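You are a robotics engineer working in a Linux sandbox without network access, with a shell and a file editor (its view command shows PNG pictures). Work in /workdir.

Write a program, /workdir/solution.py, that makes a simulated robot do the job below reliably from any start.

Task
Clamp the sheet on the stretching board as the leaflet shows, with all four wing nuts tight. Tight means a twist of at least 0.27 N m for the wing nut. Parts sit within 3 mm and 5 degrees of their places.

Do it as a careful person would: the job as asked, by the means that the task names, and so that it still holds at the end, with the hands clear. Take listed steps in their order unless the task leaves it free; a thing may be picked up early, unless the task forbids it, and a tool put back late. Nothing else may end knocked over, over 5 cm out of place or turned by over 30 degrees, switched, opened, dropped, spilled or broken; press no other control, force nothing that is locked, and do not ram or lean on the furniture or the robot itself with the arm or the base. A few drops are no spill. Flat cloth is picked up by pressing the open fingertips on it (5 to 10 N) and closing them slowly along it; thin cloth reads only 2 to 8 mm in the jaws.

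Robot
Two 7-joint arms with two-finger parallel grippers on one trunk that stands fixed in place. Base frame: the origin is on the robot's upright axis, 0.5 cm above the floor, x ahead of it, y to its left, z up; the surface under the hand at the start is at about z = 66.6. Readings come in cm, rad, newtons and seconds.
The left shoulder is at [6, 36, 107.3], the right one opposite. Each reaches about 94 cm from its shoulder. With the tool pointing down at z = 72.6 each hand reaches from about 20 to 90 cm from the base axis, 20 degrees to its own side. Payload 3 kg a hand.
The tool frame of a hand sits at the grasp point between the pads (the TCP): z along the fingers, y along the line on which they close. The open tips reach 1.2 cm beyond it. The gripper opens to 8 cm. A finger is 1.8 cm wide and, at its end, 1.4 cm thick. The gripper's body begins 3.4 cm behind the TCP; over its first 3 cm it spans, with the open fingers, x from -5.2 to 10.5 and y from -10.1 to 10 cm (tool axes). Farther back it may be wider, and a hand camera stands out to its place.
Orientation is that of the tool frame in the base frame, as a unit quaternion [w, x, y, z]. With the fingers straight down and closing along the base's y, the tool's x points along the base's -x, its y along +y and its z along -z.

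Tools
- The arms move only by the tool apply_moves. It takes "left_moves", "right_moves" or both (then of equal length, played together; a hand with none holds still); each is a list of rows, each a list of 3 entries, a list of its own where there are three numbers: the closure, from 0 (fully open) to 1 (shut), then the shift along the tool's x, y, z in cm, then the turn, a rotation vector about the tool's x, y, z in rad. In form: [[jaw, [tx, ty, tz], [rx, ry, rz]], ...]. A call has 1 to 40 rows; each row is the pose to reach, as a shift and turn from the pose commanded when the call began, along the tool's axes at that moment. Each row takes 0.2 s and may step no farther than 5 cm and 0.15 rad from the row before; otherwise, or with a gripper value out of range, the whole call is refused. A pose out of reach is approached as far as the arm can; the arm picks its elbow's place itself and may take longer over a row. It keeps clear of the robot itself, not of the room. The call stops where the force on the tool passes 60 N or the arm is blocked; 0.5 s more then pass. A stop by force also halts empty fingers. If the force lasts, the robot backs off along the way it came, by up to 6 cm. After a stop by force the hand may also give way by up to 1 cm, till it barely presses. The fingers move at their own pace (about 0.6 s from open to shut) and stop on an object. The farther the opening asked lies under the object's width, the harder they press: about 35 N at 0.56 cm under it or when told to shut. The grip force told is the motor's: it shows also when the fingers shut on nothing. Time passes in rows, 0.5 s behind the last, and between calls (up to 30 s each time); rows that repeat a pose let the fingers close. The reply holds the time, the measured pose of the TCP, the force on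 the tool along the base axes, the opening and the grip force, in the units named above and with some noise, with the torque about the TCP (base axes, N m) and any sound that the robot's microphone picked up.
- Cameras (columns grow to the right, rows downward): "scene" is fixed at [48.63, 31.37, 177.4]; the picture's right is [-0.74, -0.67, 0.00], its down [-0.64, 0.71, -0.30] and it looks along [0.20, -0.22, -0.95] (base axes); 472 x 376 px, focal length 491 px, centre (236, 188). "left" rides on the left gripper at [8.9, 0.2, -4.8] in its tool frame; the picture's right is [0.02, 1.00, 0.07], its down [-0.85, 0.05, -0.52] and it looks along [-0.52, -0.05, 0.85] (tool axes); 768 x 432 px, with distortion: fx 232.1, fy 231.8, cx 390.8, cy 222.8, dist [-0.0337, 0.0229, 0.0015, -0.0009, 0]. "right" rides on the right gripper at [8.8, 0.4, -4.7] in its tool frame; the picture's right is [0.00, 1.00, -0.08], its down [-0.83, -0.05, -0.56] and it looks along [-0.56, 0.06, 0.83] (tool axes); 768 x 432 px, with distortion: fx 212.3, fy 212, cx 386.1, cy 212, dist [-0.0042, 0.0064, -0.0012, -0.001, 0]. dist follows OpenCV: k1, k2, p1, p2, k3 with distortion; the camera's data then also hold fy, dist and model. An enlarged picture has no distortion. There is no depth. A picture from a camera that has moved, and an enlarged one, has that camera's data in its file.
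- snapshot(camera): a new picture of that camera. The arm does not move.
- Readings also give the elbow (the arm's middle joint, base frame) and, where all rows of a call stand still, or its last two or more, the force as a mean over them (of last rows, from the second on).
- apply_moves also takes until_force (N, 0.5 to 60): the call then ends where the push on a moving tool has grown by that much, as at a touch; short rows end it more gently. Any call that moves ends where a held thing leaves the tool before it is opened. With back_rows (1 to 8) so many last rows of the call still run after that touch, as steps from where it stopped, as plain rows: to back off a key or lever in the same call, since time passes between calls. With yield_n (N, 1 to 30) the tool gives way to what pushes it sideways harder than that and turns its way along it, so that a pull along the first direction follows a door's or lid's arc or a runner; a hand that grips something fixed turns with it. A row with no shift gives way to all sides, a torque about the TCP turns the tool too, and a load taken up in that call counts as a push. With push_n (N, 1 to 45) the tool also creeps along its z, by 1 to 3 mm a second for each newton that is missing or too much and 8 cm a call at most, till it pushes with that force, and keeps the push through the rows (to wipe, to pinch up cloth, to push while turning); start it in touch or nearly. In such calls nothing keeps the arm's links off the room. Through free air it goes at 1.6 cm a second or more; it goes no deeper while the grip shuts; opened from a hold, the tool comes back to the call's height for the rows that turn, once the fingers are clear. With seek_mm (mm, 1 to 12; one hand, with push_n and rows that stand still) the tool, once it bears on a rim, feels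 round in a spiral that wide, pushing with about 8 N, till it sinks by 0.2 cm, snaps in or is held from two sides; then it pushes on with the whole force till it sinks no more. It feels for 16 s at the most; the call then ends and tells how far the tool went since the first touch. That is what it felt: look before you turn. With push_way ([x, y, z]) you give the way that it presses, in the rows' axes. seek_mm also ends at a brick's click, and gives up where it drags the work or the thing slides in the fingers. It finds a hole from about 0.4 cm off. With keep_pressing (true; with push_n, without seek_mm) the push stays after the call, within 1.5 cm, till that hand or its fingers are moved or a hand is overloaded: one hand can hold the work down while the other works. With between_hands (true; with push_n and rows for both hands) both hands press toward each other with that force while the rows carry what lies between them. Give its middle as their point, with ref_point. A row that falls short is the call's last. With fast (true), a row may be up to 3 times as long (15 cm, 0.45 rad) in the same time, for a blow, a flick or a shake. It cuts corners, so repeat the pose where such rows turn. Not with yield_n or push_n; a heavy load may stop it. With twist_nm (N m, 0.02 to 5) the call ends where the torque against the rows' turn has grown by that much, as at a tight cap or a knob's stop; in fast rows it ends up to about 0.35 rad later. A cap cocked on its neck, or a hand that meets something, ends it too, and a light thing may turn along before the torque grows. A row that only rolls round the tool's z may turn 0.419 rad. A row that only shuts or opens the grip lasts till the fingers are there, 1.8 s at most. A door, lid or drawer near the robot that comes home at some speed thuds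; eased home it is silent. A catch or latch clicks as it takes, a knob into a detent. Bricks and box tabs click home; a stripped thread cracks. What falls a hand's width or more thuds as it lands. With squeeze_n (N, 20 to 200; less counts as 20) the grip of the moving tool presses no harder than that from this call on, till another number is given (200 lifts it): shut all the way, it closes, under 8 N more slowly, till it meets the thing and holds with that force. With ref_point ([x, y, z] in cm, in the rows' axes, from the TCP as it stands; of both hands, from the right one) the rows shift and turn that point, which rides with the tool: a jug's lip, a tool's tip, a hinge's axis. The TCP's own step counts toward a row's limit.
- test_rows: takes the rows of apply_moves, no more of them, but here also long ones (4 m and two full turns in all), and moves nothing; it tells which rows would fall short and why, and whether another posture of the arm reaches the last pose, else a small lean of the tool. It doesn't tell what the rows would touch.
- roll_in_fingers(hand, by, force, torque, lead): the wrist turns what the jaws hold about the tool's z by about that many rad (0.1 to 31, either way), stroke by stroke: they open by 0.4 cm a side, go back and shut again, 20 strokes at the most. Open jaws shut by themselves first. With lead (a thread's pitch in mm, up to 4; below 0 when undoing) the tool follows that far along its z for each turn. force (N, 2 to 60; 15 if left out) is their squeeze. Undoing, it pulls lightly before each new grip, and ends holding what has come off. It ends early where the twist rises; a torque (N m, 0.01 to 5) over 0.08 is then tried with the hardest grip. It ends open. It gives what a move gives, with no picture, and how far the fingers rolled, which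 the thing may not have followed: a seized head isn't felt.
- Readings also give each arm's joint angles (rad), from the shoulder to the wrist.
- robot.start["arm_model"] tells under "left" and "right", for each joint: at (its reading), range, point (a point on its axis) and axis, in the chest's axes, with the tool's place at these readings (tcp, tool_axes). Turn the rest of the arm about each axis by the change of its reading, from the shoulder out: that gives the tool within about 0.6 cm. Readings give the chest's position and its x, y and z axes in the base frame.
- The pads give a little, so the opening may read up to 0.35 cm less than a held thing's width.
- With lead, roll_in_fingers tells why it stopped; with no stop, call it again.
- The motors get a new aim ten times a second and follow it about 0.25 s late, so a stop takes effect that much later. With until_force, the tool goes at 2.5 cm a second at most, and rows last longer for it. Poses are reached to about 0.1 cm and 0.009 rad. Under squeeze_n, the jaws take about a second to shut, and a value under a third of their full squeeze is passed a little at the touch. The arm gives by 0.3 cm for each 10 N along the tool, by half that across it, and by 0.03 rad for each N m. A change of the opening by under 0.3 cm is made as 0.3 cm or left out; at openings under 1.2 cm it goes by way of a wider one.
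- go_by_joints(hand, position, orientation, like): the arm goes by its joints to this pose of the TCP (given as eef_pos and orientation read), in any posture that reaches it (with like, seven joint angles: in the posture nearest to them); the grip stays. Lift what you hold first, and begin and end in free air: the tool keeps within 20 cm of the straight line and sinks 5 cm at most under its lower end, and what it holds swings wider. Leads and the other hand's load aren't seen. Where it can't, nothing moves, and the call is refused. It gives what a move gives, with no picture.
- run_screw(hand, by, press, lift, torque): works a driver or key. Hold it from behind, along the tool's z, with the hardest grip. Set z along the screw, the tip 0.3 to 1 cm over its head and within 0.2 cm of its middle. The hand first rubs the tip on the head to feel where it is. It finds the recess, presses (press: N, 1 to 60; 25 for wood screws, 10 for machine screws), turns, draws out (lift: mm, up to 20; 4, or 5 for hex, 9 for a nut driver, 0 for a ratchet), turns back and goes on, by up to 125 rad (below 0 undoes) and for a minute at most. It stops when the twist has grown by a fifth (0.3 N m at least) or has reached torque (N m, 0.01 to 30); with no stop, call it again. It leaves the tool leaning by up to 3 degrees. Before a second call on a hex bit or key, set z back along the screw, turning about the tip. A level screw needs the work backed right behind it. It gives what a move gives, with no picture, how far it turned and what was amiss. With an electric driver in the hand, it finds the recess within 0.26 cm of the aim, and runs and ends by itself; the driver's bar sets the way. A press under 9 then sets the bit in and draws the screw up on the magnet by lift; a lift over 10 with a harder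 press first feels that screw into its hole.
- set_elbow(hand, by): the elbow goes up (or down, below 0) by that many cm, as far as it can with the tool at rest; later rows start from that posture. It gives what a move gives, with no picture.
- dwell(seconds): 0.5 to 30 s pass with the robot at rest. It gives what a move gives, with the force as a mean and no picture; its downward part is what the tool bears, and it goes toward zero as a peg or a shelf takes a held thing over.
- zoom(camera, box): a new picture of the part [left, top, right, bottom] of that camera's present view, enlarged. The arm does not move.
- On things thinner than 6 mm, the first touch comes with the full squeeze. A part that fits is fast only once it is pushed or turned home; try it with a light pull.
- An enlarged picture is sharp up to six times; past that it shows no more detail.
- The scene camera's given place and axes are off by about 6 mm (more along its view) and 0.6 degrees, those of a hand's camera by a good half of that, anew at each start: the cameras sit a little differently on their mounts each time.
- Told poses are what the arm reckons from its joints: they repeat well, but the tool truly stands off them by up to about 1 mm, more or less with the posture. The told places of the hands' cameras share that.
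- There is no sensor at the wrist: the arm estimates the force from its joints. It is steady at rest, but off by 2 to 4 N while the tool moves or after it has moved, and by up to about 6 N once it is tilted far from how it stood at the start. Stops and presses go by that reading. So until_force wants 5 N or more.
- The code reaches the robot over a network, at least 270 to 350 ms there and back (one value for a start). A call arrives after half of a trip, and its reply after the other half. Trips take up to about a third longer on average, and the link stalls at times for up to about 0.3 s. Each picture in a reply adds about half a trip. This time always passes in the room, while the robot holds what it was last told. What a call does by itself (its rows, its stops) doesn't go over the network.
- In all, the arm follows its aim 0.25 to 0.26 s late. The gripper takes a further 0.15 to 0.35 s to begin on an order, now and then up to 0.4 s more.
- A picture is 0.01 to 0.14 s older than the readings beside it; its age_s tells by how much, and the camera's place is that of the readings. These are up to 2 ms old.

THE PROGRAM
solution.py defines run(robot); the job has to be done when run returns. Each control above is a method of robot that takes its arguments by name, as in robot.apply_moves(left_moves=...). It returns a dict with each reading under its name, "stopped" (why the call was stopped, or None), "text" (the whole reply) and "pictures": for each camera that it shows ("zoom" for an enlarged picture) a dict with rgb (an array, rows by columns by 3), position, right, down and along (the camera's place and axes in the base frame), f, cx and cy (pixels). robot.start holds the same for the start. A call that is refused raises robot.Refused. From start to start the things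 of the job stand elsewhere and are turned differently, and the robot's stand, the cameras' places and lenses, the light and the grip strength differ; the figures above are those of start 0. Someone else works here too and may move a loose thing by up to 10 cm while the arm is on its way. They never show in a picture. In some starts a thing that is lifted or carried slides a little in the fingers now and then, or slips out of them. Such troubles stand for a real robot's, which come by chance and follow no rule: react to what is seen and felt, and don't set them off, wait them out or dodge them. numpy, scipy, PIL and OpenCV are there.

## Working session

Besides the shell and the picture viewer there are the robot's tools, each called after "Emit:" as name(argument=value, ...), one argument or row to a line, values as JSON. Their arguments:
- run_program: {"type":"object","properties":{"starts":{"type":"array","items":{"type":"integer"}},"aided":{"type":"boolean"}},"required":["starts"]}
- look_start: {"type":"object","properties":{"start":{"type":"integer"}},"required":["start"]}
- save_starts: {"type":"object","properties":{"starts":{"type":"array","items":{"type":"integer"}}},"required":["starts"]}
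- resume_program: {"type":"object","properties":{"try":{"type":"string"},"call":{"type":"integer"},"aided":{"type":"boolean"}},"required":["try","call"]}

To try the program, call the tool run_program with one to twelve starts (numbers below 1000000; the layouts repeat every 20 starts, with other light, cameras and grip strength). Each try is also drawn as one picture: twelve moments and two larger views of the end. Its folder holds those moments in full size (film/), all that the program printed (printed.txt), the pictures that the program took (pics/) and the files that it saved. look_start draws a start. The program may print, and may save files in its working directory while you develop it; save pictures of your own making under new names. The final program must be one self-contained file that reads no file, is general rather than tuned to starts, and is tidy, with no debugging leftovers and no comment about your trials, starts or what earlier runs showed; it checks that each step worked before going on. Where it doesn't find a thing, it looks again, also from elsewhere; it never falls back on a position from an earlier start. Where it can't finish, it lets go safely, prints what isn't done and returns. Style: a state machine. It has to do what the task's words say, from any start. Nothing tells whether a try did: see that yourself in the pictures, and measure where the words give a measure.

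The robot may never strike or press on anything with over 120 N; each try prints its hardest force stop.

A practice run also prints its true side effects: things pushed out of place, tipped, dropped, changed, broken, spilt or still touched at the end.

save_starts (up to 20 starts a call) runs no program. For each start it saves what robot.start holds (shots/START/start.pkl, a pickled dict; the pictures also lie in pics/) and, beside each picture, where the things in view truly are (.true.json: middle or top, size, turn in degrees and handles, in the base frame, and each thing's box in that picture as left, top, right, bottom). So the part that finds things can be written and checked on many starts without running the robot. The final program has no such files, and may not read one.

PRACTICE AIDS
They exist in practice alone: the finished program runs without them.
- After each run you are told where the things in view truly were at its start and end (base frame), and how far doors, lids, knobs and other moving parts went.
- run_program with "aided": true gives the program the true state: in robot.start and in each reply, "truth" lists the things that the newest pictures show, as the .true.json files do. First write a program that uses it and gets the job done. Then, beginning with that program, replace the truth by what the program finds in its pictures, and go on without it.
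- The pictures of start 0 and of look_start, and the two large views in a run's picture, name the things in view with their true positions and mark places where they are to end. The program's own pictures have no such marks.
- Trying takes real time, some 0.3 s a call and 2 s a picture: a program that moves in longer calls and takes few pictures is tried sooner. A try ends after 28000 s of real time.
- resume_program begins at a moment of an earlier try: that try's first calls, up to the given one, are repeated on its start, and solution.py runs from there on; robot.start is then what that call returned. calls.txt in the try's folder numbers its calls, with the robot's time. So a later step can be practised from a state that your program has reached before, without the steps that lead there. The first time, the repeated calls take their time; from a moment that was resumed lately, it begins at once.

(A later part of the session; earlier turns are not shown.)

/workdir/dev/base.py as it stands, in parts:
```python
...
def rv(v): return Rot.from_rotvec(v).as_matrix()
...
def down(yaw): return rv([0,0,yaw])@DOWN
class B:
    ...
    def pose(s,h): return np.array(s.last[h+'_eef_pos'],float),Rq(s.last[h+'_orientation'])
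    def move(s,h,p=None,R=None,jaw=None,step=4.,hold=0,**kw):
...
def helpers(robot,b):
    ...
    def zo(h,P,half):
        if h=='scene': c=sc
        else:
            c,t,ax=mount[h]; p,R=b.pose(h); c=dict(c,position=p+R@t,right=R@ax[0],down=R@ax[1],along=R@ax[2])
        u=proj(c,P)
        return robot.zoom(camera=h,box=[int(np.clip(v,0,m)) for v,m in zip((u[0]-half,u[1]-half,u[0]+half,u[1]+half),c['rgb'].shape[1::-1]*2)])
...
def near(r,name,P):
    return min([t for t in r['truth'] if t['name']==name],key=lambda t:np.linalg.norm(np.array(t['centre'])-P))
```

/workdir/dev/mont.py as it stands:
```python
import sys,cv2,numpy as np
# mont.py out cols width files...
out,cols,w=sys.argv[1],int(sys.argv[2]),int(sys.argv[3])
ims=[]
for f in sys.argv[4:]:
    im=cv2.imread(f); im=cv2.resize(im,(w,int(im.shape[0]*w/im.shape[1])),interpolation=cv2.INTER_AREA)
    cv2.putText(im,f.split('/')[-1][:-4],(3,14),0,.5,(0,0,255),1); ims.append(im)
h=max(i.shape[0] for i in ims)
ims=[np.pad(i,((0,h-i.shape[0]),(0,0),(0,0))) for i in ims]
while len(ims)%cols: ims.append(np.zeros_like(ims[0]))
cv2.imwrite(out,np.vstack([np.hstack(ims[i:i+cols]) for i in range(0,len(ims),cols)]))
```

Emit:
run_program(
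  starts=[7],
  aided=true,
)

```text
start 7: the program ran to its end; ended at 94 s after 55 calls; force stops 0; side effects: none; picture: runs/008_start7/film.png
truly, at the start (base frame, cm): stretching board middle [50.7, 5.9, 66.4], turned 83.0 degrees; short clamp bar middle [47.2, 31.6, 65.7], turned -177.0 degrees; long clamp bar middle [48.2, 25.7, 65.7], turned 4.0 degrees; short clamp bar middle [43.1, -27.8, 65.7], turned -167.0 degrees; long clamp bar middle [44.0, -21.8, 65.7], turned -173.0 degrees; wing nut middle [61.2, 31.1, 65.7], turned 81.0 degrees; wing nut middle [46.3, 37.4, 65.7], turned -169.0 degrees; wing nut middle [56.6, -28.1, 65.7], turned -26.0 degrees; wing nut middle [49.3, -38.9, 65.2], turned 26.0 degrees; clamp bar tray middle [49.3, 31.8, 65.1], turned -90.0 degrees; stretcher leaflet middle [78.0, 4.7, 76.1], turned -105.0 degrees; wing nut tray middle [44.2, -26.1, 65.1], turned -83.0 degrees
truly, at the end (base frame, cm): stretching board middle [50.7, 5.9, 66.4], turned 83.0 degrees; short clamp bar middle [47.2, 31.6, 65.7], turned -177.0 degrees; long clamp bar middle [48.2, 25.7, 65.7], turned 4.0 degrees; short clamp bar middle [43.3, -27.9, 65.7], turned -167.0 degrees; long clamp bar middle [43.9, -21.8, 65.7], turned -173.0 degrees; wing nut middle [61.2, 31.1, 65.7], turned 81.0 degrees; wing nut middle [46.3, 37.4, 65.7], turned -169.0 degrees; wing nut middle [52.5, 1.6, 67.0], turned -141.0 degrees; wing nut middle [48.0, 6.5, 67.0], turned -170.0 degrees; wing nut tray middle [44.2, -26.1, 65.1], turned -83.0 degrees; clamp bar tray middle [49.3, 31.8, 65.1], turned -90.0 degrees; stretcher leaflet middle [78.0, 4.7, 76.1], turned -105.0 degrees
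truly, parts that move: teal mailer left inner wall turns from 90 (shut) to 0 (open) degrees: -0 at the start, -0 to -0 on the way, -0 at the end
': [64.5, 65.9]}
down 10.9 [49.66, -39.66, 66.04] [-1.9, -1.9, 4.1] [0.01, -0.22, 0.33] 5.21 0.0 -2.669  []
shut 13.6 [49.67, -39.66, 66.05] [-1.8, -1.9, 4.1] [0.02, -0.21, 0.34] 3.25 21.9 -2.667  []
{'name': 'wing nut', 'centre': [49.3, -38.9, 65.2], 'size': [3.4, 1.3, 1.6], 'yaw': 26.0, 'tilt': 90, 'foot_top_z': [64.5, 65.9]}
up 15.3 [49.66, -39.66, 73.05] [-2.4, 0.8, -0.4] [-0.07, -0.19, 0.07] 3.25 22.1 -2.615  []
{'name': 'wing nut', 'centre': [49.3, -38.9, 72.2], 'size': [3.4, 1.3, 1.6], 'yaw': 26.0, 'tilt': 90, 'foot_top_z': [71.5, 72.9]}
{'name': 'wing nut', 'centre': [47.9, 6.7, 68.9], 'size': [3.4, 1.3, 1.6], 'yaw': -170.0, 'tilt': 14, 'foot_top_z': [67.9, 69.9]}
touch 27.4 [48.05, 6.03, 68.13] [-0.9, -2.2, 1.7] [-0.07, -0.06, 0.29] 3.25 21.8 0.436 stopped in row 16 (right hand): the force on the tool changed by as much as was asked; the []
{'name': 'wing nut', 'centre': [47.9, 6.7, 67.1], 'size': [3.4, 1.3, 1.6], 'yaw': -170.0, 'tilt': 14, 'foot_top_z': [66.1, 68.1]}
STOOD {'name': 'wing nut', 'centre': [48.0, 6.5, 67.0], 'size': [3.4, 1.3, 1.6], 'yaw': -170.0, 'tilt': 0, 'foot_top_z': [66.1, 67.8]}
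{'name': 'wing nut', 'centre': [56.6, -28.1, 65.7], 'size': [3.4, 1.3, 1.6], 'yaw': -26.0, 'tilt': 90, 'foot_top_z': [65.0, 66.4]}
{'name': 'wing nut', 'centre': [56.6, -28.1, 65.7], 'size': [3.4, 1.3, 1.6], 'yaw': -26.0, 'tilt': 90, 'foot_top_z': [65.0, 66.4]}
down 41.8 [56.24, -28.7, 66.83] [-3.6, 0.8, 19.4] [0.24, 0.12, 0.5] 5.18 0.8 -1.323  []
shut 45.4 [56.68, -28.85, 66.83] [6.2, -1.3, 14.2] [-0.08, -0.03, 0.11] 2.16 21.4 -1.314  []
{'name': 'wing nut', 'centre': [56.5, -28.0, 65.7], 'size': [3.4, 1.3, 1.6], 'yaw': -25.0, 'tilt': 88, 'foot_top_z': [64.5, 66.9]}
up 47.1 [56.17, -28.72, 73.16] [-1.0, -0.2, -0.8] [-0.03, -0.16, 0.18] 2.16 21.1 -1.278  []
{'name': 'wing nut', 'centre': [56.0, -27.9, 72.0], 'size': [3.4, 1.3, 1.6], 'yaw': -25.0, 'tilt': 88, 'foot_top_z': [70.8, 73.2]}
{'name': 'wing nut', 'centre': [52.3, 2.1, 68.7], 'size': [3.4, 1.3, 1.6], 'yaw': -154.0, 'tilt': 32, 'foot_top_z': [67.4, 70.0]}
touch 57.3 [51.96, 1.46, 68.36] [-1.8, -3.2, 1.2] [-0.06, -0.27, 0.19] 2.16 20.7 0.419 stopped in row 12 (right hand): the force on the tool changed by as much as was asked; the []
{'name': 'wing nut', 'centre': [52.3, 2.2, 67.2], 'size': [3.4, 1.3, 1.6], 'yaw': -154.0, 'tilt': 32, 'foot_top_z': [65.9, 68.5]}
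STOOD {'name': 'wing nut', 'centre': [52.5, 1.6, 67.0], 'size': [3.4, 1.3, 1.6], 'yaw': -141.0, 'tilt': 0, 'foot_top_z': [66.1, 67.8]}
```

```bash
cd /workdir; d=$(ls -d runs/*|tail -1); cat $d/printed.txt | sed "s/'name': 'wing nut', //; s/'size': [^]]*], //"; python3 dev/mont.py tmp/m.png 5 380 $d/pics/*zoom*.png
```

```text
{'centre': [49.3, -38.9, 65.2], 'yaw': 26.0, 'tilt': 90, 'foot_top_z': [64.5, 65.9]}
{'centre': [49.3, -38.9, 65.2], 'yaw': 26.0, 'tilt': 90, 'foot_top_z': [64.5, 65.9]}
down 10.9 [49.66, -39.66, 66.04] [-1.9, -1.9, 4.1] [0.01, -0.22, 0.33] 5.21 0.0 -2.669  []
shut 13.6 [49.67, -39.66, 66.05] [-1.8, -1.9, 4.1] [0.02, -0.21, 0.34] 3.25 21.9 -2.667  []
{'centre': [49.3, -38.9, 65.2], 'yaw': 26.0, 'tilt': 90, 'foot_top_z': [64.5, 65.9]}
up 15.3 [49.66, -39.66, 73.05] [-2.4, 0.8, -0.4] [-0.07, -0.19, 0.07] 3.25 22.1 -2.615  []
{'centre': [49.3, -38.9, 72.2], 'yaw': 26.0, 'tilt': 90, 'foot_top_z': [71.5, 72.9]}
{'centre': [47.9, 6.7, 68.9], 'yaw': -170.0, 'tilt': 14, 'foot_top_z': [67.9, 69.9]}
touch 27.4 [48.05, 6.03, 68.13] [-0.9, -2.2, 1.7] [-0.07, -0.06, 0.29] 3.25 21.8 0.436 stopped in row 16 (right hand): the force on the tool changed by as much as was asked; the []
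{'centre': [47.9, 6.7, 67.1], 'yaw': -170.0, 'tilt': 14, 'foot_top_z': [66.1, 68.1]}
STOOD {'centre': [48.0, 6.5, 67.0], 'yaw': -170.0, 'tilt': 0, 'foot_top_z': [66.1, 67.8]}
{'centre': [56.6, -28.1, 65.7], 'yaw': -26.0, 'tilt': 90, 'foot_top_z': [65.0, 66.4]}
{'centre': [56.6, -28.1, 65.7], 'yaw': -26.0, 'tilt': 90, 'foot_top_z': [65.0, 66.4]}
down 41.8 [56.24, -28.7, 66.83] [-3.6, 0.8, 19.4] [0.24, 0.12, 0.5] 5.18 0.8 -1.323  []
shut 45.4 [56.68, -28.85, 66.83] [6.2, -1.3, 14.2] [-0.08, -0.03, 0.11] 2.16 21.4 -1.314  []
{'centre': [56.5, -28.0, 65.7], 'yaw': -25.0, 'tilt': 88, 'foot_top_z': [64.5, 66.9]}
up 47.1 [56.17, -28.72, 73.16] [-1.0, -0.2, -0.8] [-0.03, -0.16, 0.18] 2.16 21.1 -1.278  []
{'centre': [56.0, -27.9, 72.0], 'yaw': -25.0, 'tilt': 88, 'foot_top_z': [70.8, 73.2]}
{'centre': [52.3, 2.1, 68.7], 'yaw': -154.0, 'tilt': 32, 'foot_top_z': [67.4, 70.0]}
touch 57.3 [51.96, 1.46, 68.36] [-1.8, -3.2, 1.2] [-0.06, -0.27, 0.19] 2.16 20.7 0.419 stopped in row 12 (right hand): the force on the tool changed by as much as was asked; the []
{'centre': [52.3, 2.2, 67.2], 'yaw': -154.0, 'tilt': 32, 'foot_top_z': [65.9, 68.5]}
STOOD {'centre': [52.5, 1.6, 67.0], 'yaw': -141.0, 'tilt': 0, 'foot_top_z': [66.1, 67.8]}
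```

View /workdir/tmp/m.png

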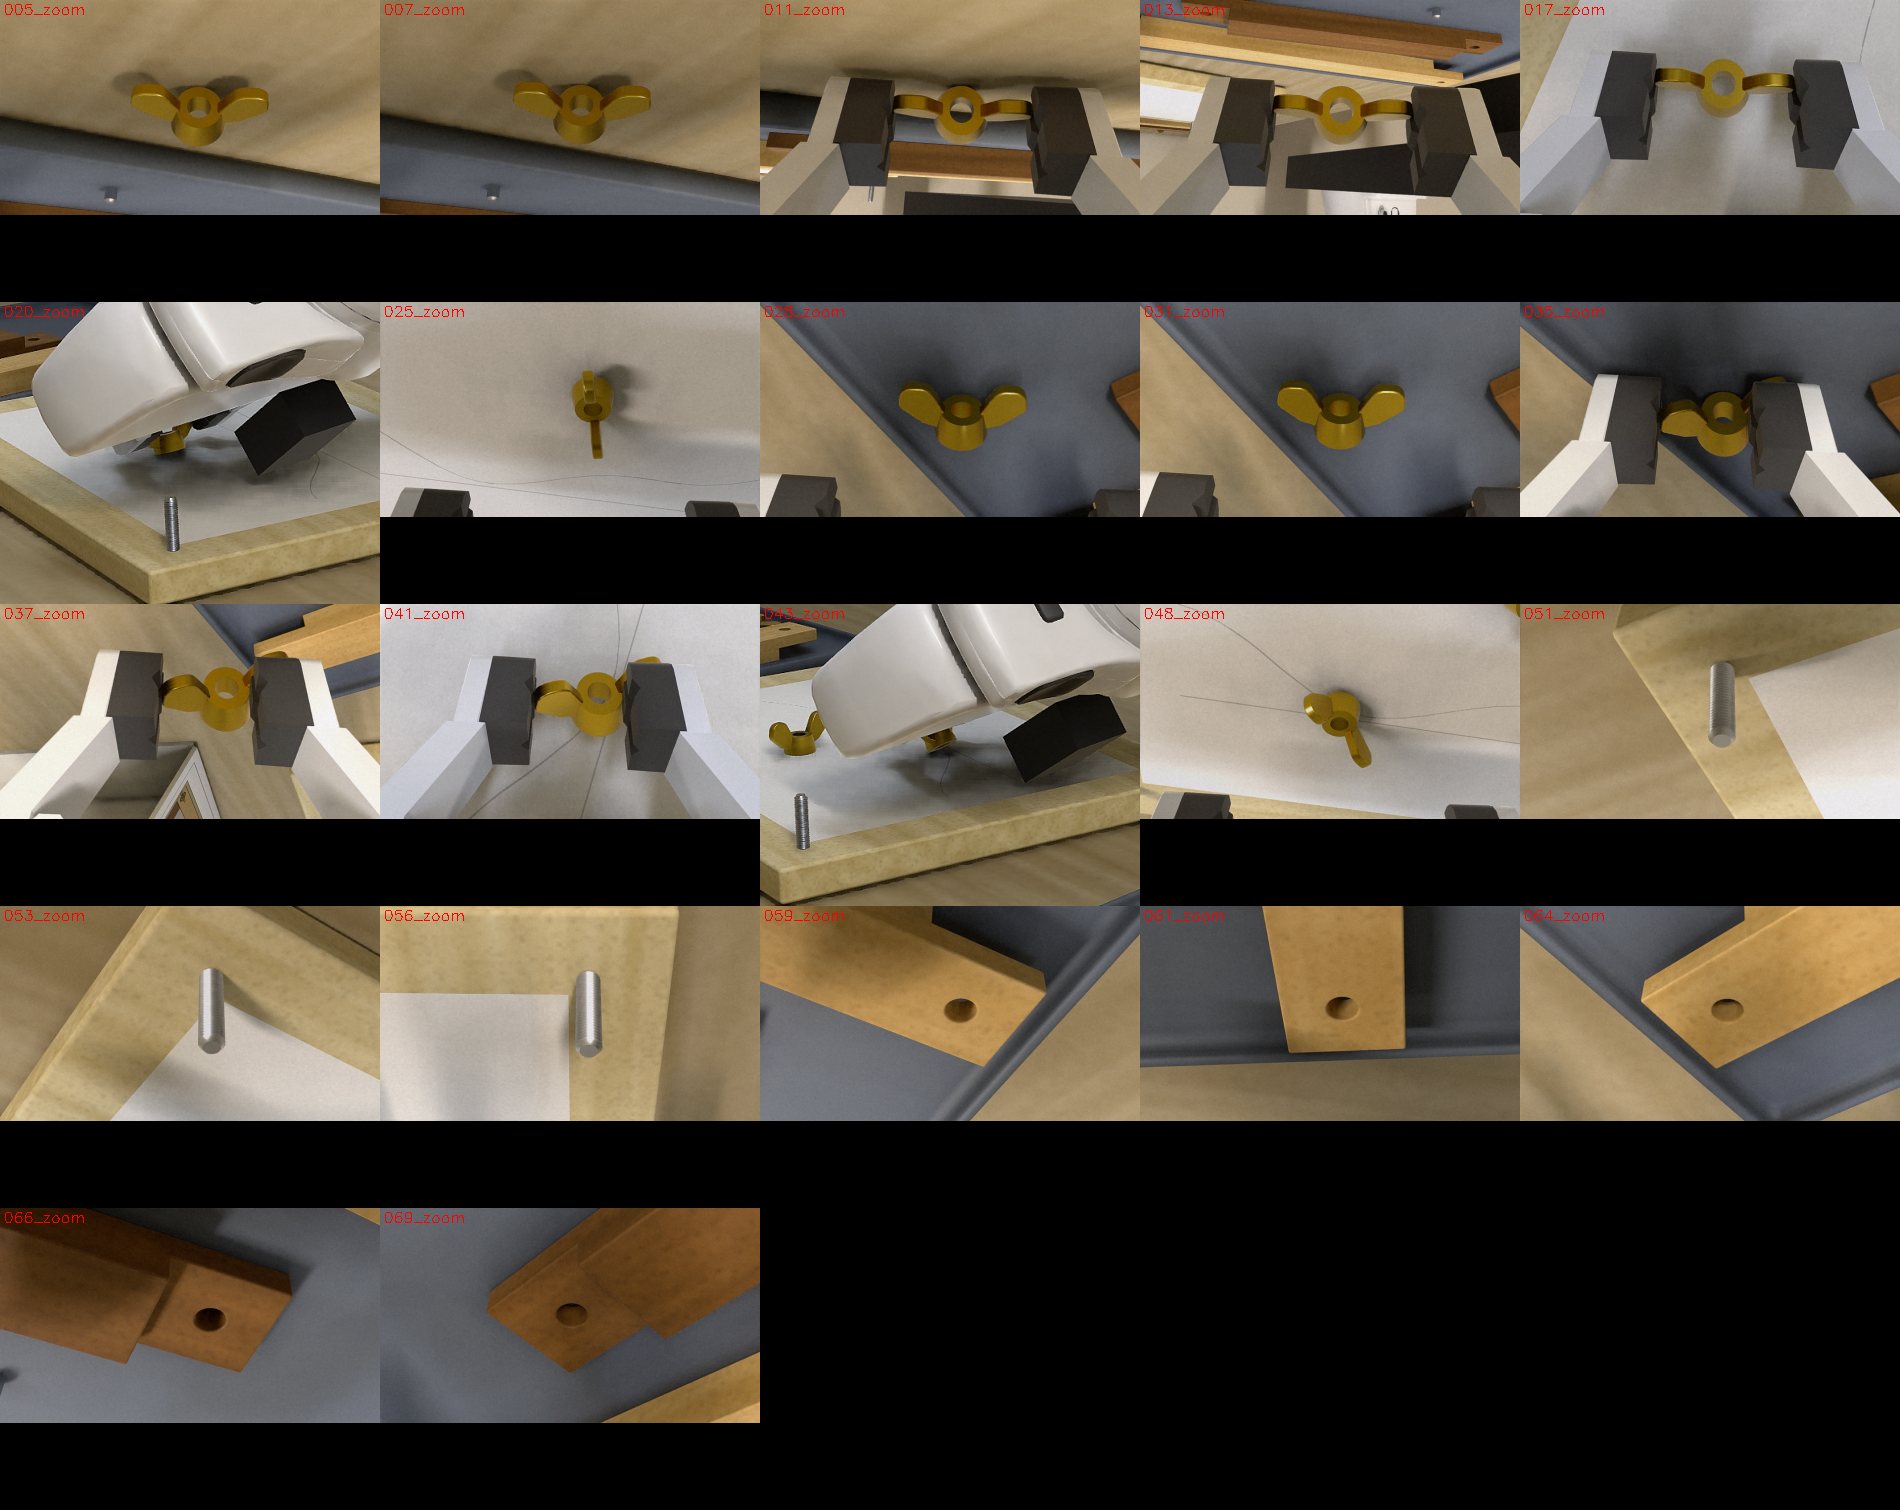

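```bash
cd /workdir; mkdir -p src; cat > dev/chk.py <<'EOF'
import json,cv2,numpy as np,sys
def load(f):
    c=json.load(open(f+'.json')); c['rgb']=cv2.imread(f+'.png'); return c
for a,b in [('022_right','023_zoom'),('032_right','033_zoom'),('018_left','019_zoom'),('014_left','016_zoom'),('036_right','037_zoom'),('000_scene','001_zoom')]:
    A=load('/workdir/runs/005_start0/pics/'+a); Z=load('/workdir/runs/005_start0/pics/'+b)
    h,w=Z['rgb'].shape[:2]
    K=np.array([[A['f'],0,A['cx']-.5],[0,A.get('fy',A['f']),A['cy']-.5],[0,0,1]]); Kz=np.array([[Z['f'],0,Z['cx']-.5],[0,Z['f'],Z['cy']-.5],[0,0,1]])
    mx,my=cv2.initUndistortRectifyMap(K,np.array(A.get('dist',[0]*5),float),None,Kz,(w,h),cv2.CV_32FC1)
    W=cv2.remap(A['rgb'],mx,my,cv2.INTER_CUBIC); s=Z['f']/A['f']
    g1=cv2.cvtColor(W,cv2.COLOR_BGR2GRAY).astype('f4'); g2=cv2.GaussianBlur(cv2.cvtColor(Z['rgb'],cv2.COLOR_BGR2GRAY).astype('f4'),(0,0),s*.6)
    cc,M=cv2.findTransformECC(g1,g2,np.eye(2,3,dtype='f4'),cv2.MOTION_AFFINE)
    print(a,round(s,2),round(cc,3),np.round((M@[w/2,h/2,1]-[w/2,h/2])/s,2),np.round(M[:,:2].ravel(),4),Z['rgb'].shape,np.round(Z['rgb'].mean((0,1))/W.mean((0,1)),2))
EOF
python3 dev/chk.py
cat dev/base.py > solution.py; cat >> solution.py <<'EOF'
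def run(robot):
    b=B(robot); zo,show=helpers(robot,b); log=[]
    T=robot.start['truth']; bd=[t for t in T if 'board' in t['name']][0]; zt=bd['foot_top_z'][0]; kz=bd['size'][2]/4.1; k=bd['size'][0]/26.4
    C=np.array(bd['centre'][:2]+[zt+1.7*kz])
    def tilt(yaw,a,r=0): return down(yaw)@rv([np.radians(r),np.radians(a),0])
    def margin(h,p,R):
        S=np.array([6,36 if h=='left' else -36,107.3]); d=S-(p-20.7*R[:,2]); al=d@R[:,2]
        return 71.9-np.hypot(al,np.sqrt(d@d-al*al)-8.8)
    def look(h,P,R,D):
        p=P-R@(np.array([8.9,0,-5])+D*np.array([-.55,0,.835]))
        S=np.array([6,36 if h=='left' else -36,p[2]])
        while margin(h,p,R)<2: p=p+.5*(S-p)/np.linalg.norm(S-p)
        b.move(h,p,R,hold=1)
    def rec(tag,h,r): log.append((tag,h,{k:v for k,v in b.last.items() if k.startswith(h+'_')},list(r['pictures'].values())[0],r['truth']))
    b.move('right',[40,-45,robot.start['right_eef_pos'][2]])
    for h,sg in (('left',1),('right',-1)):
        az=np.arctan2(C[1]-36*sg,C[0]-6)
        for yaw,a,r,D in ((0,15,0,30),(1,8,0,25),(0,-12,0,22),(-1,8,0,25),(0,12,20*sg,21)):
            look(h,C,tilt(az*.6+yaw,a,r),D); rec('cal',h,robot.snapshot(camera=h))
        b.move(h,C+[-3,0,5],tilt(az*.6,0),jaw=1,hold=3); rec('pads',h,zo(h,b.pose(h)[0],45))
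        a=np.radians(bd['yaw']); u=np.array([np.cos(a),np.sin(a),0]); v=np.array([-u[1],u[0],0])
        S=min([C+u*11.45*k*i+v*8.15*k*j+[0,0,1.2] for i in (1,-1) for j in (1,-1)],key=lambda p:p[0]-sg*p[1])
        b.jaw[h]=0
        for yaw in (-.6,.6):
            look(h,S,tilt(az*.6+yaw,0),11); rec('stud',h,zo(h,S,50))
        L=[np.array(t['centre']) for t in T if t['name']=='short clamp bar' and (t['centre'][1]-C[1])*sg>0][0]
        b.move(h,b.pose(h)[0]+[0,0,12])
        for dy in (-7,7):
            look(h,L+[0,dy*sg,0],tilt(0,15),33); rec('survey',h,robot.snapshot(camera=h))
        for t in T:
            if t['name']=='wing nut' and (t['centre'][1]-C[1])*sg>0:
                P=np.array(near({'truth':log[-1][4]+T[:0]+[t]},'wing nut',t['centre'])['centre'])
                for yaw in (-.45,.45):
                    look(h,P,tilt(yaw,0),15); rec('nut',h,zo(h,P,55))
        b.move(h,b.pose(h)[0]+[-5,0,12])
        b.move(h,[40,45*sg,zt+28],down(0))
    pickle.dump(log,open('log.pkl','wb'))
EOF
```

```text
022_right 4.34 0.976 [-0.57 -0.98] [ 1.0035e+00 -2.0000e-04  1.2000e-03  1.0041e+00] (435, 768, 3) [1.09 1.07 1.16]
032_right 4.34 0.993 [-0.06 -0.22] [ 0.9977 -0.0026 -0.0014  1.0043] (435, 768, 3) [1.05 1.02 1.11]
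018_left 1.65 0.967 [-0.14 -0.05] [ 0.9989  0.0011 -0.      0.9987] (435, 768, 3) [0.78 0.75 0.79]
014_left 4.28 0.991 [-0.07 -0.18] [1.0006 0.0019 0.0013 1.0032] (435, 768, 3) [1.15 1.06 1.1 ]
036_right 3.61 0.995 [ 0.01 -0.18] [ 1.0000e+00 -4.0000e-04 -0.0000e+00  1.0005e+00] (435, 768, 3) [1.18 1.14 1.23]
000_scene 2.25 0.968 [-0.02 -0.05] [ 9.997e-01 -1.000e-04 -4.000e-04  9.991e-01] (376, 472, 3) [0.85 0.85 0.85]
```

Emit:
run_program(
  starts=[0,2,3,9,10,14],
  aided=true,
)

```text
start 0: the program ran to its end; ended at 100 s after 63 calls; force stops 0; side effects: none; picture: runs/009_start0/film.png
truly, at the start (base frame, cm): stretching board middle [76.0, 2.5, 68.6], turned -11.0 degrees; short clamp bar middle [77.8, 32.6, 67.8], turned 157.0 degrees; long clamp bar middle [74.8, 26.7, 67.8], turned 153.0 degrees; short clamp bar middle [69.4, -23.4, 67.8], turned 152.0 degrees; long clamp bar middle [73.0, -19.5, 67.8], turned 147.0 degrees; wing nut middle [83.0, 46.7, 67.2], turned 105.0 degrees; wing nut middle [66.2, 19.8, 67.2], turned 15.0 degrees; wing nut middle [76.3, -41.8, 67.2], turned -59.0 degrees; wing nut middle [61.1, -27.0, 67.8], turned 126.0 degrees; wing nut tray middle [69.9, -23.0, 67.2], turned -117.0 degrees; clamp bar tray middle [80.0, 32.1, 67.2], turned -116.0 degrees
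truly, at the end (base frame, cm): stretching board middle [76.0, 2.5, 68.6], turned -11.0 degrees; short clamp bar middle [77.8, 32.6, 67.8], turned 157.0 degrees; long clamp bar middle [74.8, 26.7, 67.8], turned 153.0 degrees; short clamp bar middle [69.4, -23.4, 67.8], turned 152.0 degrees; long clamp bar middle [73.0, -19.5, 67.8], turned 147.0 degrees; wing nut middle [83.0, 46.7, 67.2], turned 105.0 degrees; wing nut middle [66.2, 19.8, 67.2], turned 15.0 degrees; wing nut middle [76.3, -41.8, 67.2], turned -59.0 degrees; wing nut middle [61.1, -27.0, 67.8], turned 126.0 degrees
truly, parts that move: teal mailer left inner wall turns from 90 (shut) to 0 (open) degrees: -0 at the start, -0 to -0 on the way, -0 at the end; teal mailer left wall top turns from 90 (shut) to 0 (open) degrees: -0 at the start, -0 to -0 on the way, -0 at the end; teal mailer left outer wall turns from 90 (shut) to 0 (open) degrees: -0 at the start, -0 to -0 on the way, -0 at the end; teal mailer left back ear turns from 90 (shut) to 0 (open) degrees: 0 at the start, 0 to 0 on the way, 0 at the end

start 2: the program ran to its end; ended at 99 s after 63 calls; force stops 0; side effects: none; picture: runs/009_start2/film.png
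truly, at the start (base frame, cm): stretching board middle [51.4, 12.7, 82.5], turned -146.0 degrees; short clamp bar middle [43.9, 43.6, 81.5], turned -155.0 degrees; long clamp bar middle [48.1, 40.4, 81.5], turned -152.0 degrees; short clamp bar middle [59.2, -17.1, 81.5], turned 173.0 degrees; long clamp bar middle [57.0, -9.1, 81.5], turned -171.0 degrees; wing nut middle [39.7, 56.8, 80.9], turned -167.0 degrees; wing nut middle [53.5, 55.8, 81.5], turned 143.0 degrees; wing nut middle [51.6, -36.0, 80.9], turned 78.0 degrees; wing nut middle [66.4, -32.0, 80.9], turned -150.0 degrees; wing nut tray middle [58.4, -16.8, 80.8], turned -80.0 degrees; clamp bar tray middle [44.7, 45.2, 80.8], turned -66.0 degrees
truly, at the end (base frame, cm): stretching board middle [51.4, 12.7, 82.5], turned -146.0 degrees; short clamp bar middle [43.9, 43.6, 81.5], turned -155.0 degrees; long clamp bar middle [48.1, 40.4, 81.5], turned -152.0 degrees; short clamp bar middle [59.2, -17.1, 81.5], turned 173.0 degrees; long clamp bar middle [57.0, -9.1, 81.5], turned -171.0 degrees; wing nut middle [39.7, 56.8, 80.9], turned -167.0 degrees; wing nut middle [53.5, 55.8, 81.5], turned 143.0 degrees; wing nut middle [51.6, -36.0, 80.9], turned 78.0 degrees; wing nut middle [66.4, -32.0, 80.9], turned -150.0 degrees; clamp bar tray middle [44.7, 45.2, 80.8], turned -66.0 degrees; wing nut tray middle [58.4, -16.8, 80.8], turned -80.0 degrees
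truly, parts that move: teal mailer left inner wall turns from 90 (shut) to 0 (open) degrees: -0 at the start, -0 to -0 on the way, -0 at the end

start 3: the program ran to its end; ended at 104 s after 63 calls; force stops 0; side effects: none; picture: runs/009_start3/film.png
truly, at the start (base frame, cm): stretching board middle [51.9, -0.2, 67.3], turned -99.0 degrees; short clamp bar middle [54.1, 28.6, 66.5], turned -169.0 degrees; long clamp bar middle [52.3, 24.4, 66.5], turned 11.0 degrees; short clamp bar middle [40.0, -27.0, 66.5], turned 153.0 degrees; long clamp bar middle [44.7, -22.2, 66.5], turned 141.0 degrees; wing nut middle [39.5, 13.6, 66.0], turned 166.0 degrees; wing nut middle [71.0, 37.6, 66.0], turned -111.0 degrees; wing nut middle [41.6, -41.6, 66.0], turned -91.0 degrees; wing nut middle [31.8, -33.1, 66.0], turned 59.0 degrees; wing nut tray middle [42.4, -25.3, 65.9], turned -114.0 degrees; clamp bar tray middle [53.1, 28.5, 65.9], turned -89.0 degrees; stretcher leaflet middle [77.9, -1.6, 76.7], turned -100.0 degrees
truly, at the end (base frame, cm): stretching board middle [51.9, -0.2, 67.3], turned -99.0 degrees; short clamp bar middle [54.1, 28.6, 66.5], turned -169.0 degrees; long clamp bar middle [52.3, 24.4, 66.5], turned 11.0 degrees; short clamp bar middle [40.0, -27.0, 66.5], turned 153.0 degrees; long clamp bar middle [44.7, -22.2, 66.5], turned 141.0 degrees; wing nut middle [39.5, 13.6, 66.0], turned 166.0 degrees; wing nut middle [71.0, 37.6, 66.0], turned -111.0 degrees; wing nut middle [41.6, -41.6, 66.0], turned -91.0 degrees; wing nut middle [31.8, -33.1, 66.0], turned 59.0 degrees; wing nut tray middle [42.4, -25.3, 65.9], turned -114.0 degrees; clamp bar tray middle [53.1, 28.5, 65.9], turned -89.0 degrees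; sample pan tin middle [36.3, -69.3, 66.0], turned -17.0 degrees
truly, parts that move: teal mailer left inner wall turns from 90 (shut) to 0 (open) degrees: -0 at the start, -0 to -0 on the way, -0 at the end; teal mailer left wall top turns from 90 (shut) to 0 (open) degrees: -0 at the start, -0 to -0 on the way, -0 at the end; teal mailer left outer wall turns from 90 (shut) to 0 (open) degrees: -0 at the start, -0 to -0 on the way, -0 at the end

start 9: the program ran to its end; ended at 97 s after 63 calls; force stops 0; side effects: none; picture: runs/009_start9/film.png
truly, at the start (base frame, cm): stretching board middle [56.1, 1.1, 76.6], turned -100.0 degrees; short clamp bar middle [46.7, 35.9, 75.6], turned 1.0 degrees; long clamp bar middle [48.4, 30.0, 75.6], turned 7.0 degrees; short clamp bar middle [58.7, -28.3, 75.6], turned -179.0 degrees; long clamp bar middle [61.2, -23.1, 75.6], turned -179.0 degrees; wing nut middle [52.4, 46.3, 75.5], turned 63.0 degrees; wing nut middle [63.5, 24.5, 74.9], turned 168.0 degrees; wing nut middle [60.8, -45.0, 74.9], turned -127.0 degrees; wing nut middle [53.5, -41.4, 75.0], turned -134.0 degrees; wing nut tray middle [61.2, -29.3, 74.8], turned -89.0 degrees; clamp bar tray middle [48.3, 36.1, 74.8], turned -74.0 degrees; stretcher leaflet middle [87.5, 6.6, 87.7], turned -76.0 degrees
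truly, at the end (base frame, cm): stretching board middle [56.1, 1.1, 76.6], turned -100.0 degrees; short clamp bar middle [46.7, 35.9, 75.6], turned 1.0 degrees; long clamp bar middle [48.4, 30.0, 75.6], turned 7.0 degrees; short clamp bar middle [58.7, -28.3, 75.6], turned -179.0 degrees; long clamp bar middle [61.2, -23.1, 75.6], turned -179.0 degrees; wing nut middle [52.4, 46.3, 75.5], turned 63.0 degrees; wing nut middle [63.5, 24.5, 74.9], turned 168.0 degrees; wing nut middle [60.8, -45.0, 74.9], turned -127.0 degrees; wing nut middle [53.5, -41.4, 75.0], turned -134.0 degrees; clamp bar tray middle [48.3, 36.1, 74.8], turned -74.0 degrees; wing nut tray middle [61.2, -29.3, 74.8], turned -89.0 degrees
truly, parts that move: teal mailer left inner wall turns from 90 (shut) to 0 (open) degrees: -0 at the start, -0 to -0 on the way, -0 at the end

start 10: the program ran to its end; ended at 97 s after 63 calls; force stops 0; side effects: none; picture: runs/009_start10/film.png
truly, at the start (base frame, cm): stretching board middle [58.8, 18.8, 76.2], turned -13.0 degrees; short clamp bar middle [60.7, 49.8, 75.3], turned 179.0 degrees; long clamp bar middle [56.8, 40.8, 75.3], turned -171.0 degrees; short clamp bar middle [61.8, -7.3, 75.3], turned 169.0 degrees; long clamp bar middle [64.1, -1.5, 75.3], turned 173.0 degrees; wing nut middle [67.3, 38.5, 74.9], turned 116.0 degrees; wing nut middle [46.9, 52.8, 75.2], turned 84.0 degrees; wing nut middle [61.9, -11.8, 75.2], turned -10.0 degrees; wing nut middle [72.9, -19.5, 74.6], turned 125.0 degrees; clamp bar tray middle [57.6, 47.5, 74.5], turned -80.0 degrees; wing nut tray middle [63.4, -6.6, 74.5], turned -88.0 degrees; stretcher leaflet middle [90.7, 25.6, 87.2], turned -82.0 degrees
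truly, at the end (base frame, cm): stretching board middle [58.8, 18.8, 76.2], turned -13.0 degrees; short clamp bar middle [60.7, 49.8, 75.3], turned 179.0 degrees; long clamp bar middle [56.8, 40.8, 75.3], turned -171.0 degrees; short clamp bar middle [61.8, -7.3, 75.3], turned 169.0 degrees; long clamp bar middle [64.1, -1.5, 75.3], turned 173.0 degrees; wing nut middle [67.3, 38.5, 74.9], turned 116.0 degrees; wing nut middle [46.9, 52.8, 75.2], turned 84.0 degrees; wing nut middle [61.9, -11.8, 75.2], turned -10.0 degrees; wing nut middle [72.9, -19.5, 74.6], turned 125.0 degrees; clamp bar tray middle [57.6, 47.5, 74.5], turned -80.0 degrees
truly, parts that move: teal mailer left inner wall turns from 90 (shut) to 0 (open) degrees: -0 at the start, -0 to -0 on the way, -0 at the end

start 14: the program ran to its end; ended at 96 s after 63 calls; force stops 0; side effects: none; picture: runs/009_start14/film.png
truly, at the start (base frame, cm): stretching board middle [49.1, -1.5, 83.9], turned -94.0 degrees; short clamp bar middle [38.8, 36.6, 82.9], turned -148.0 degrees; long clamp bar middle [45.1, 27.0, 82.9], turned -168.0 degrees; short clamp bar middle [48.8, -31.7, 82.9], turned -179.0 degrees; long clamp bar middle [52.4, -25.8, 82.9], turned 175.0 degrees; wing nut middle [56.1, 40.8, 82.8], turned -76.0 degrees; wing nut middle [52.3, 20.7, 82.1], turned 8.0 degrees; wing nut middle [31.3, -6.9, 82.1], turned 72.0 degrees; wing nut middle [34.6, -42.1, 82.1], turned -106.0 degrees; clamp bar tray middle [43.6, 33.4, 82.1], turned -87.0 degrees; wing nut tray middle [50.2, -30.9, 82.1], turned -100.0 degrees; stretcher leaflet middle [80.2, -0.4, 96.2], turned -80.0 degrees
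truly, at the end (base frame, cm): stretching board middle [49.1, -1.5, 83.9], turned -94.0 degrees; short clamp bar middle [38.8, 36.6, 82.9], turned -148.0 degrees; long clamp bar middle [45.1, 27.0, 82.9], turned -168.0 degrees; short clamp bar middle [48.8, -31.7, 82.9], turned -179.0 degrees; long clamp bar middle [52.4, -25.8, 82.9], turned 175.0 degrees; wing nut middle [56.1, 40.8, 82.8], turned -76.0 degrees; wing nut middle [52.3, 20.7, 82.1], turned 8.0 degrees; wing nut middle [31.3, -6.9, 82.1], turned 72.0 degrees; wing nut middle [34.6, -42.1, 82.1], turned -106.0 degrees; clamp bar tray middle [43.6, 33.4, 82.1], turned -87.0 degrees; wing nut tray middle [50.2, -30.9, 82.1], turned -100.0 degrees
```

```bash
cd /workdir; ls -la runs/*/log.pkl; df -h . | tail -1
```

```text
-rw-r--r-- 1 agent agent 28037748 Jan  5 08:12 runs/009_start0/log.pkl
-rw-r--r-- 1 agent agent 28036072 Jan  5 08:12 runs/009_start10/log.pkl
-rw-r--r-- 1 agent agent 28036819 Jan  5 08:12 runs/009_start14/log.pkl
-rw-r--r-- 1 agent agent 28035628 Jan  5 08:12 runs/009_start2/log.pkl
-rw-r--r-- 1 agent agent 28039665 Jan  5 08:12 runs/009_start3/log.pkl
-rw-r--r-- 1 agent agent 28037223 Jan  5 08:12 runs/009_start9/log.pkl
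/dev/vda        252G  1.8G   80G   3% /
```

```bash
cd /workdir; python3 -c "
import pickle,numpy as np,cv2
rows=[]
for s in (0,2,3,9,10,14):
    L=pickle.load(open(f'runs/009_start{s}/log.pkl','rb'))
    rows.append(np.hstack([cv2.resize(L[i][3]['rgb'],(312,176),interpolation=cv2.INTER_AREA) for i in (0,2,5,6,8,10)]))
cv2.imwrite('tmp/m.png',np.vstack(rows)[...,::-1])"
```

```text
(no output)
```

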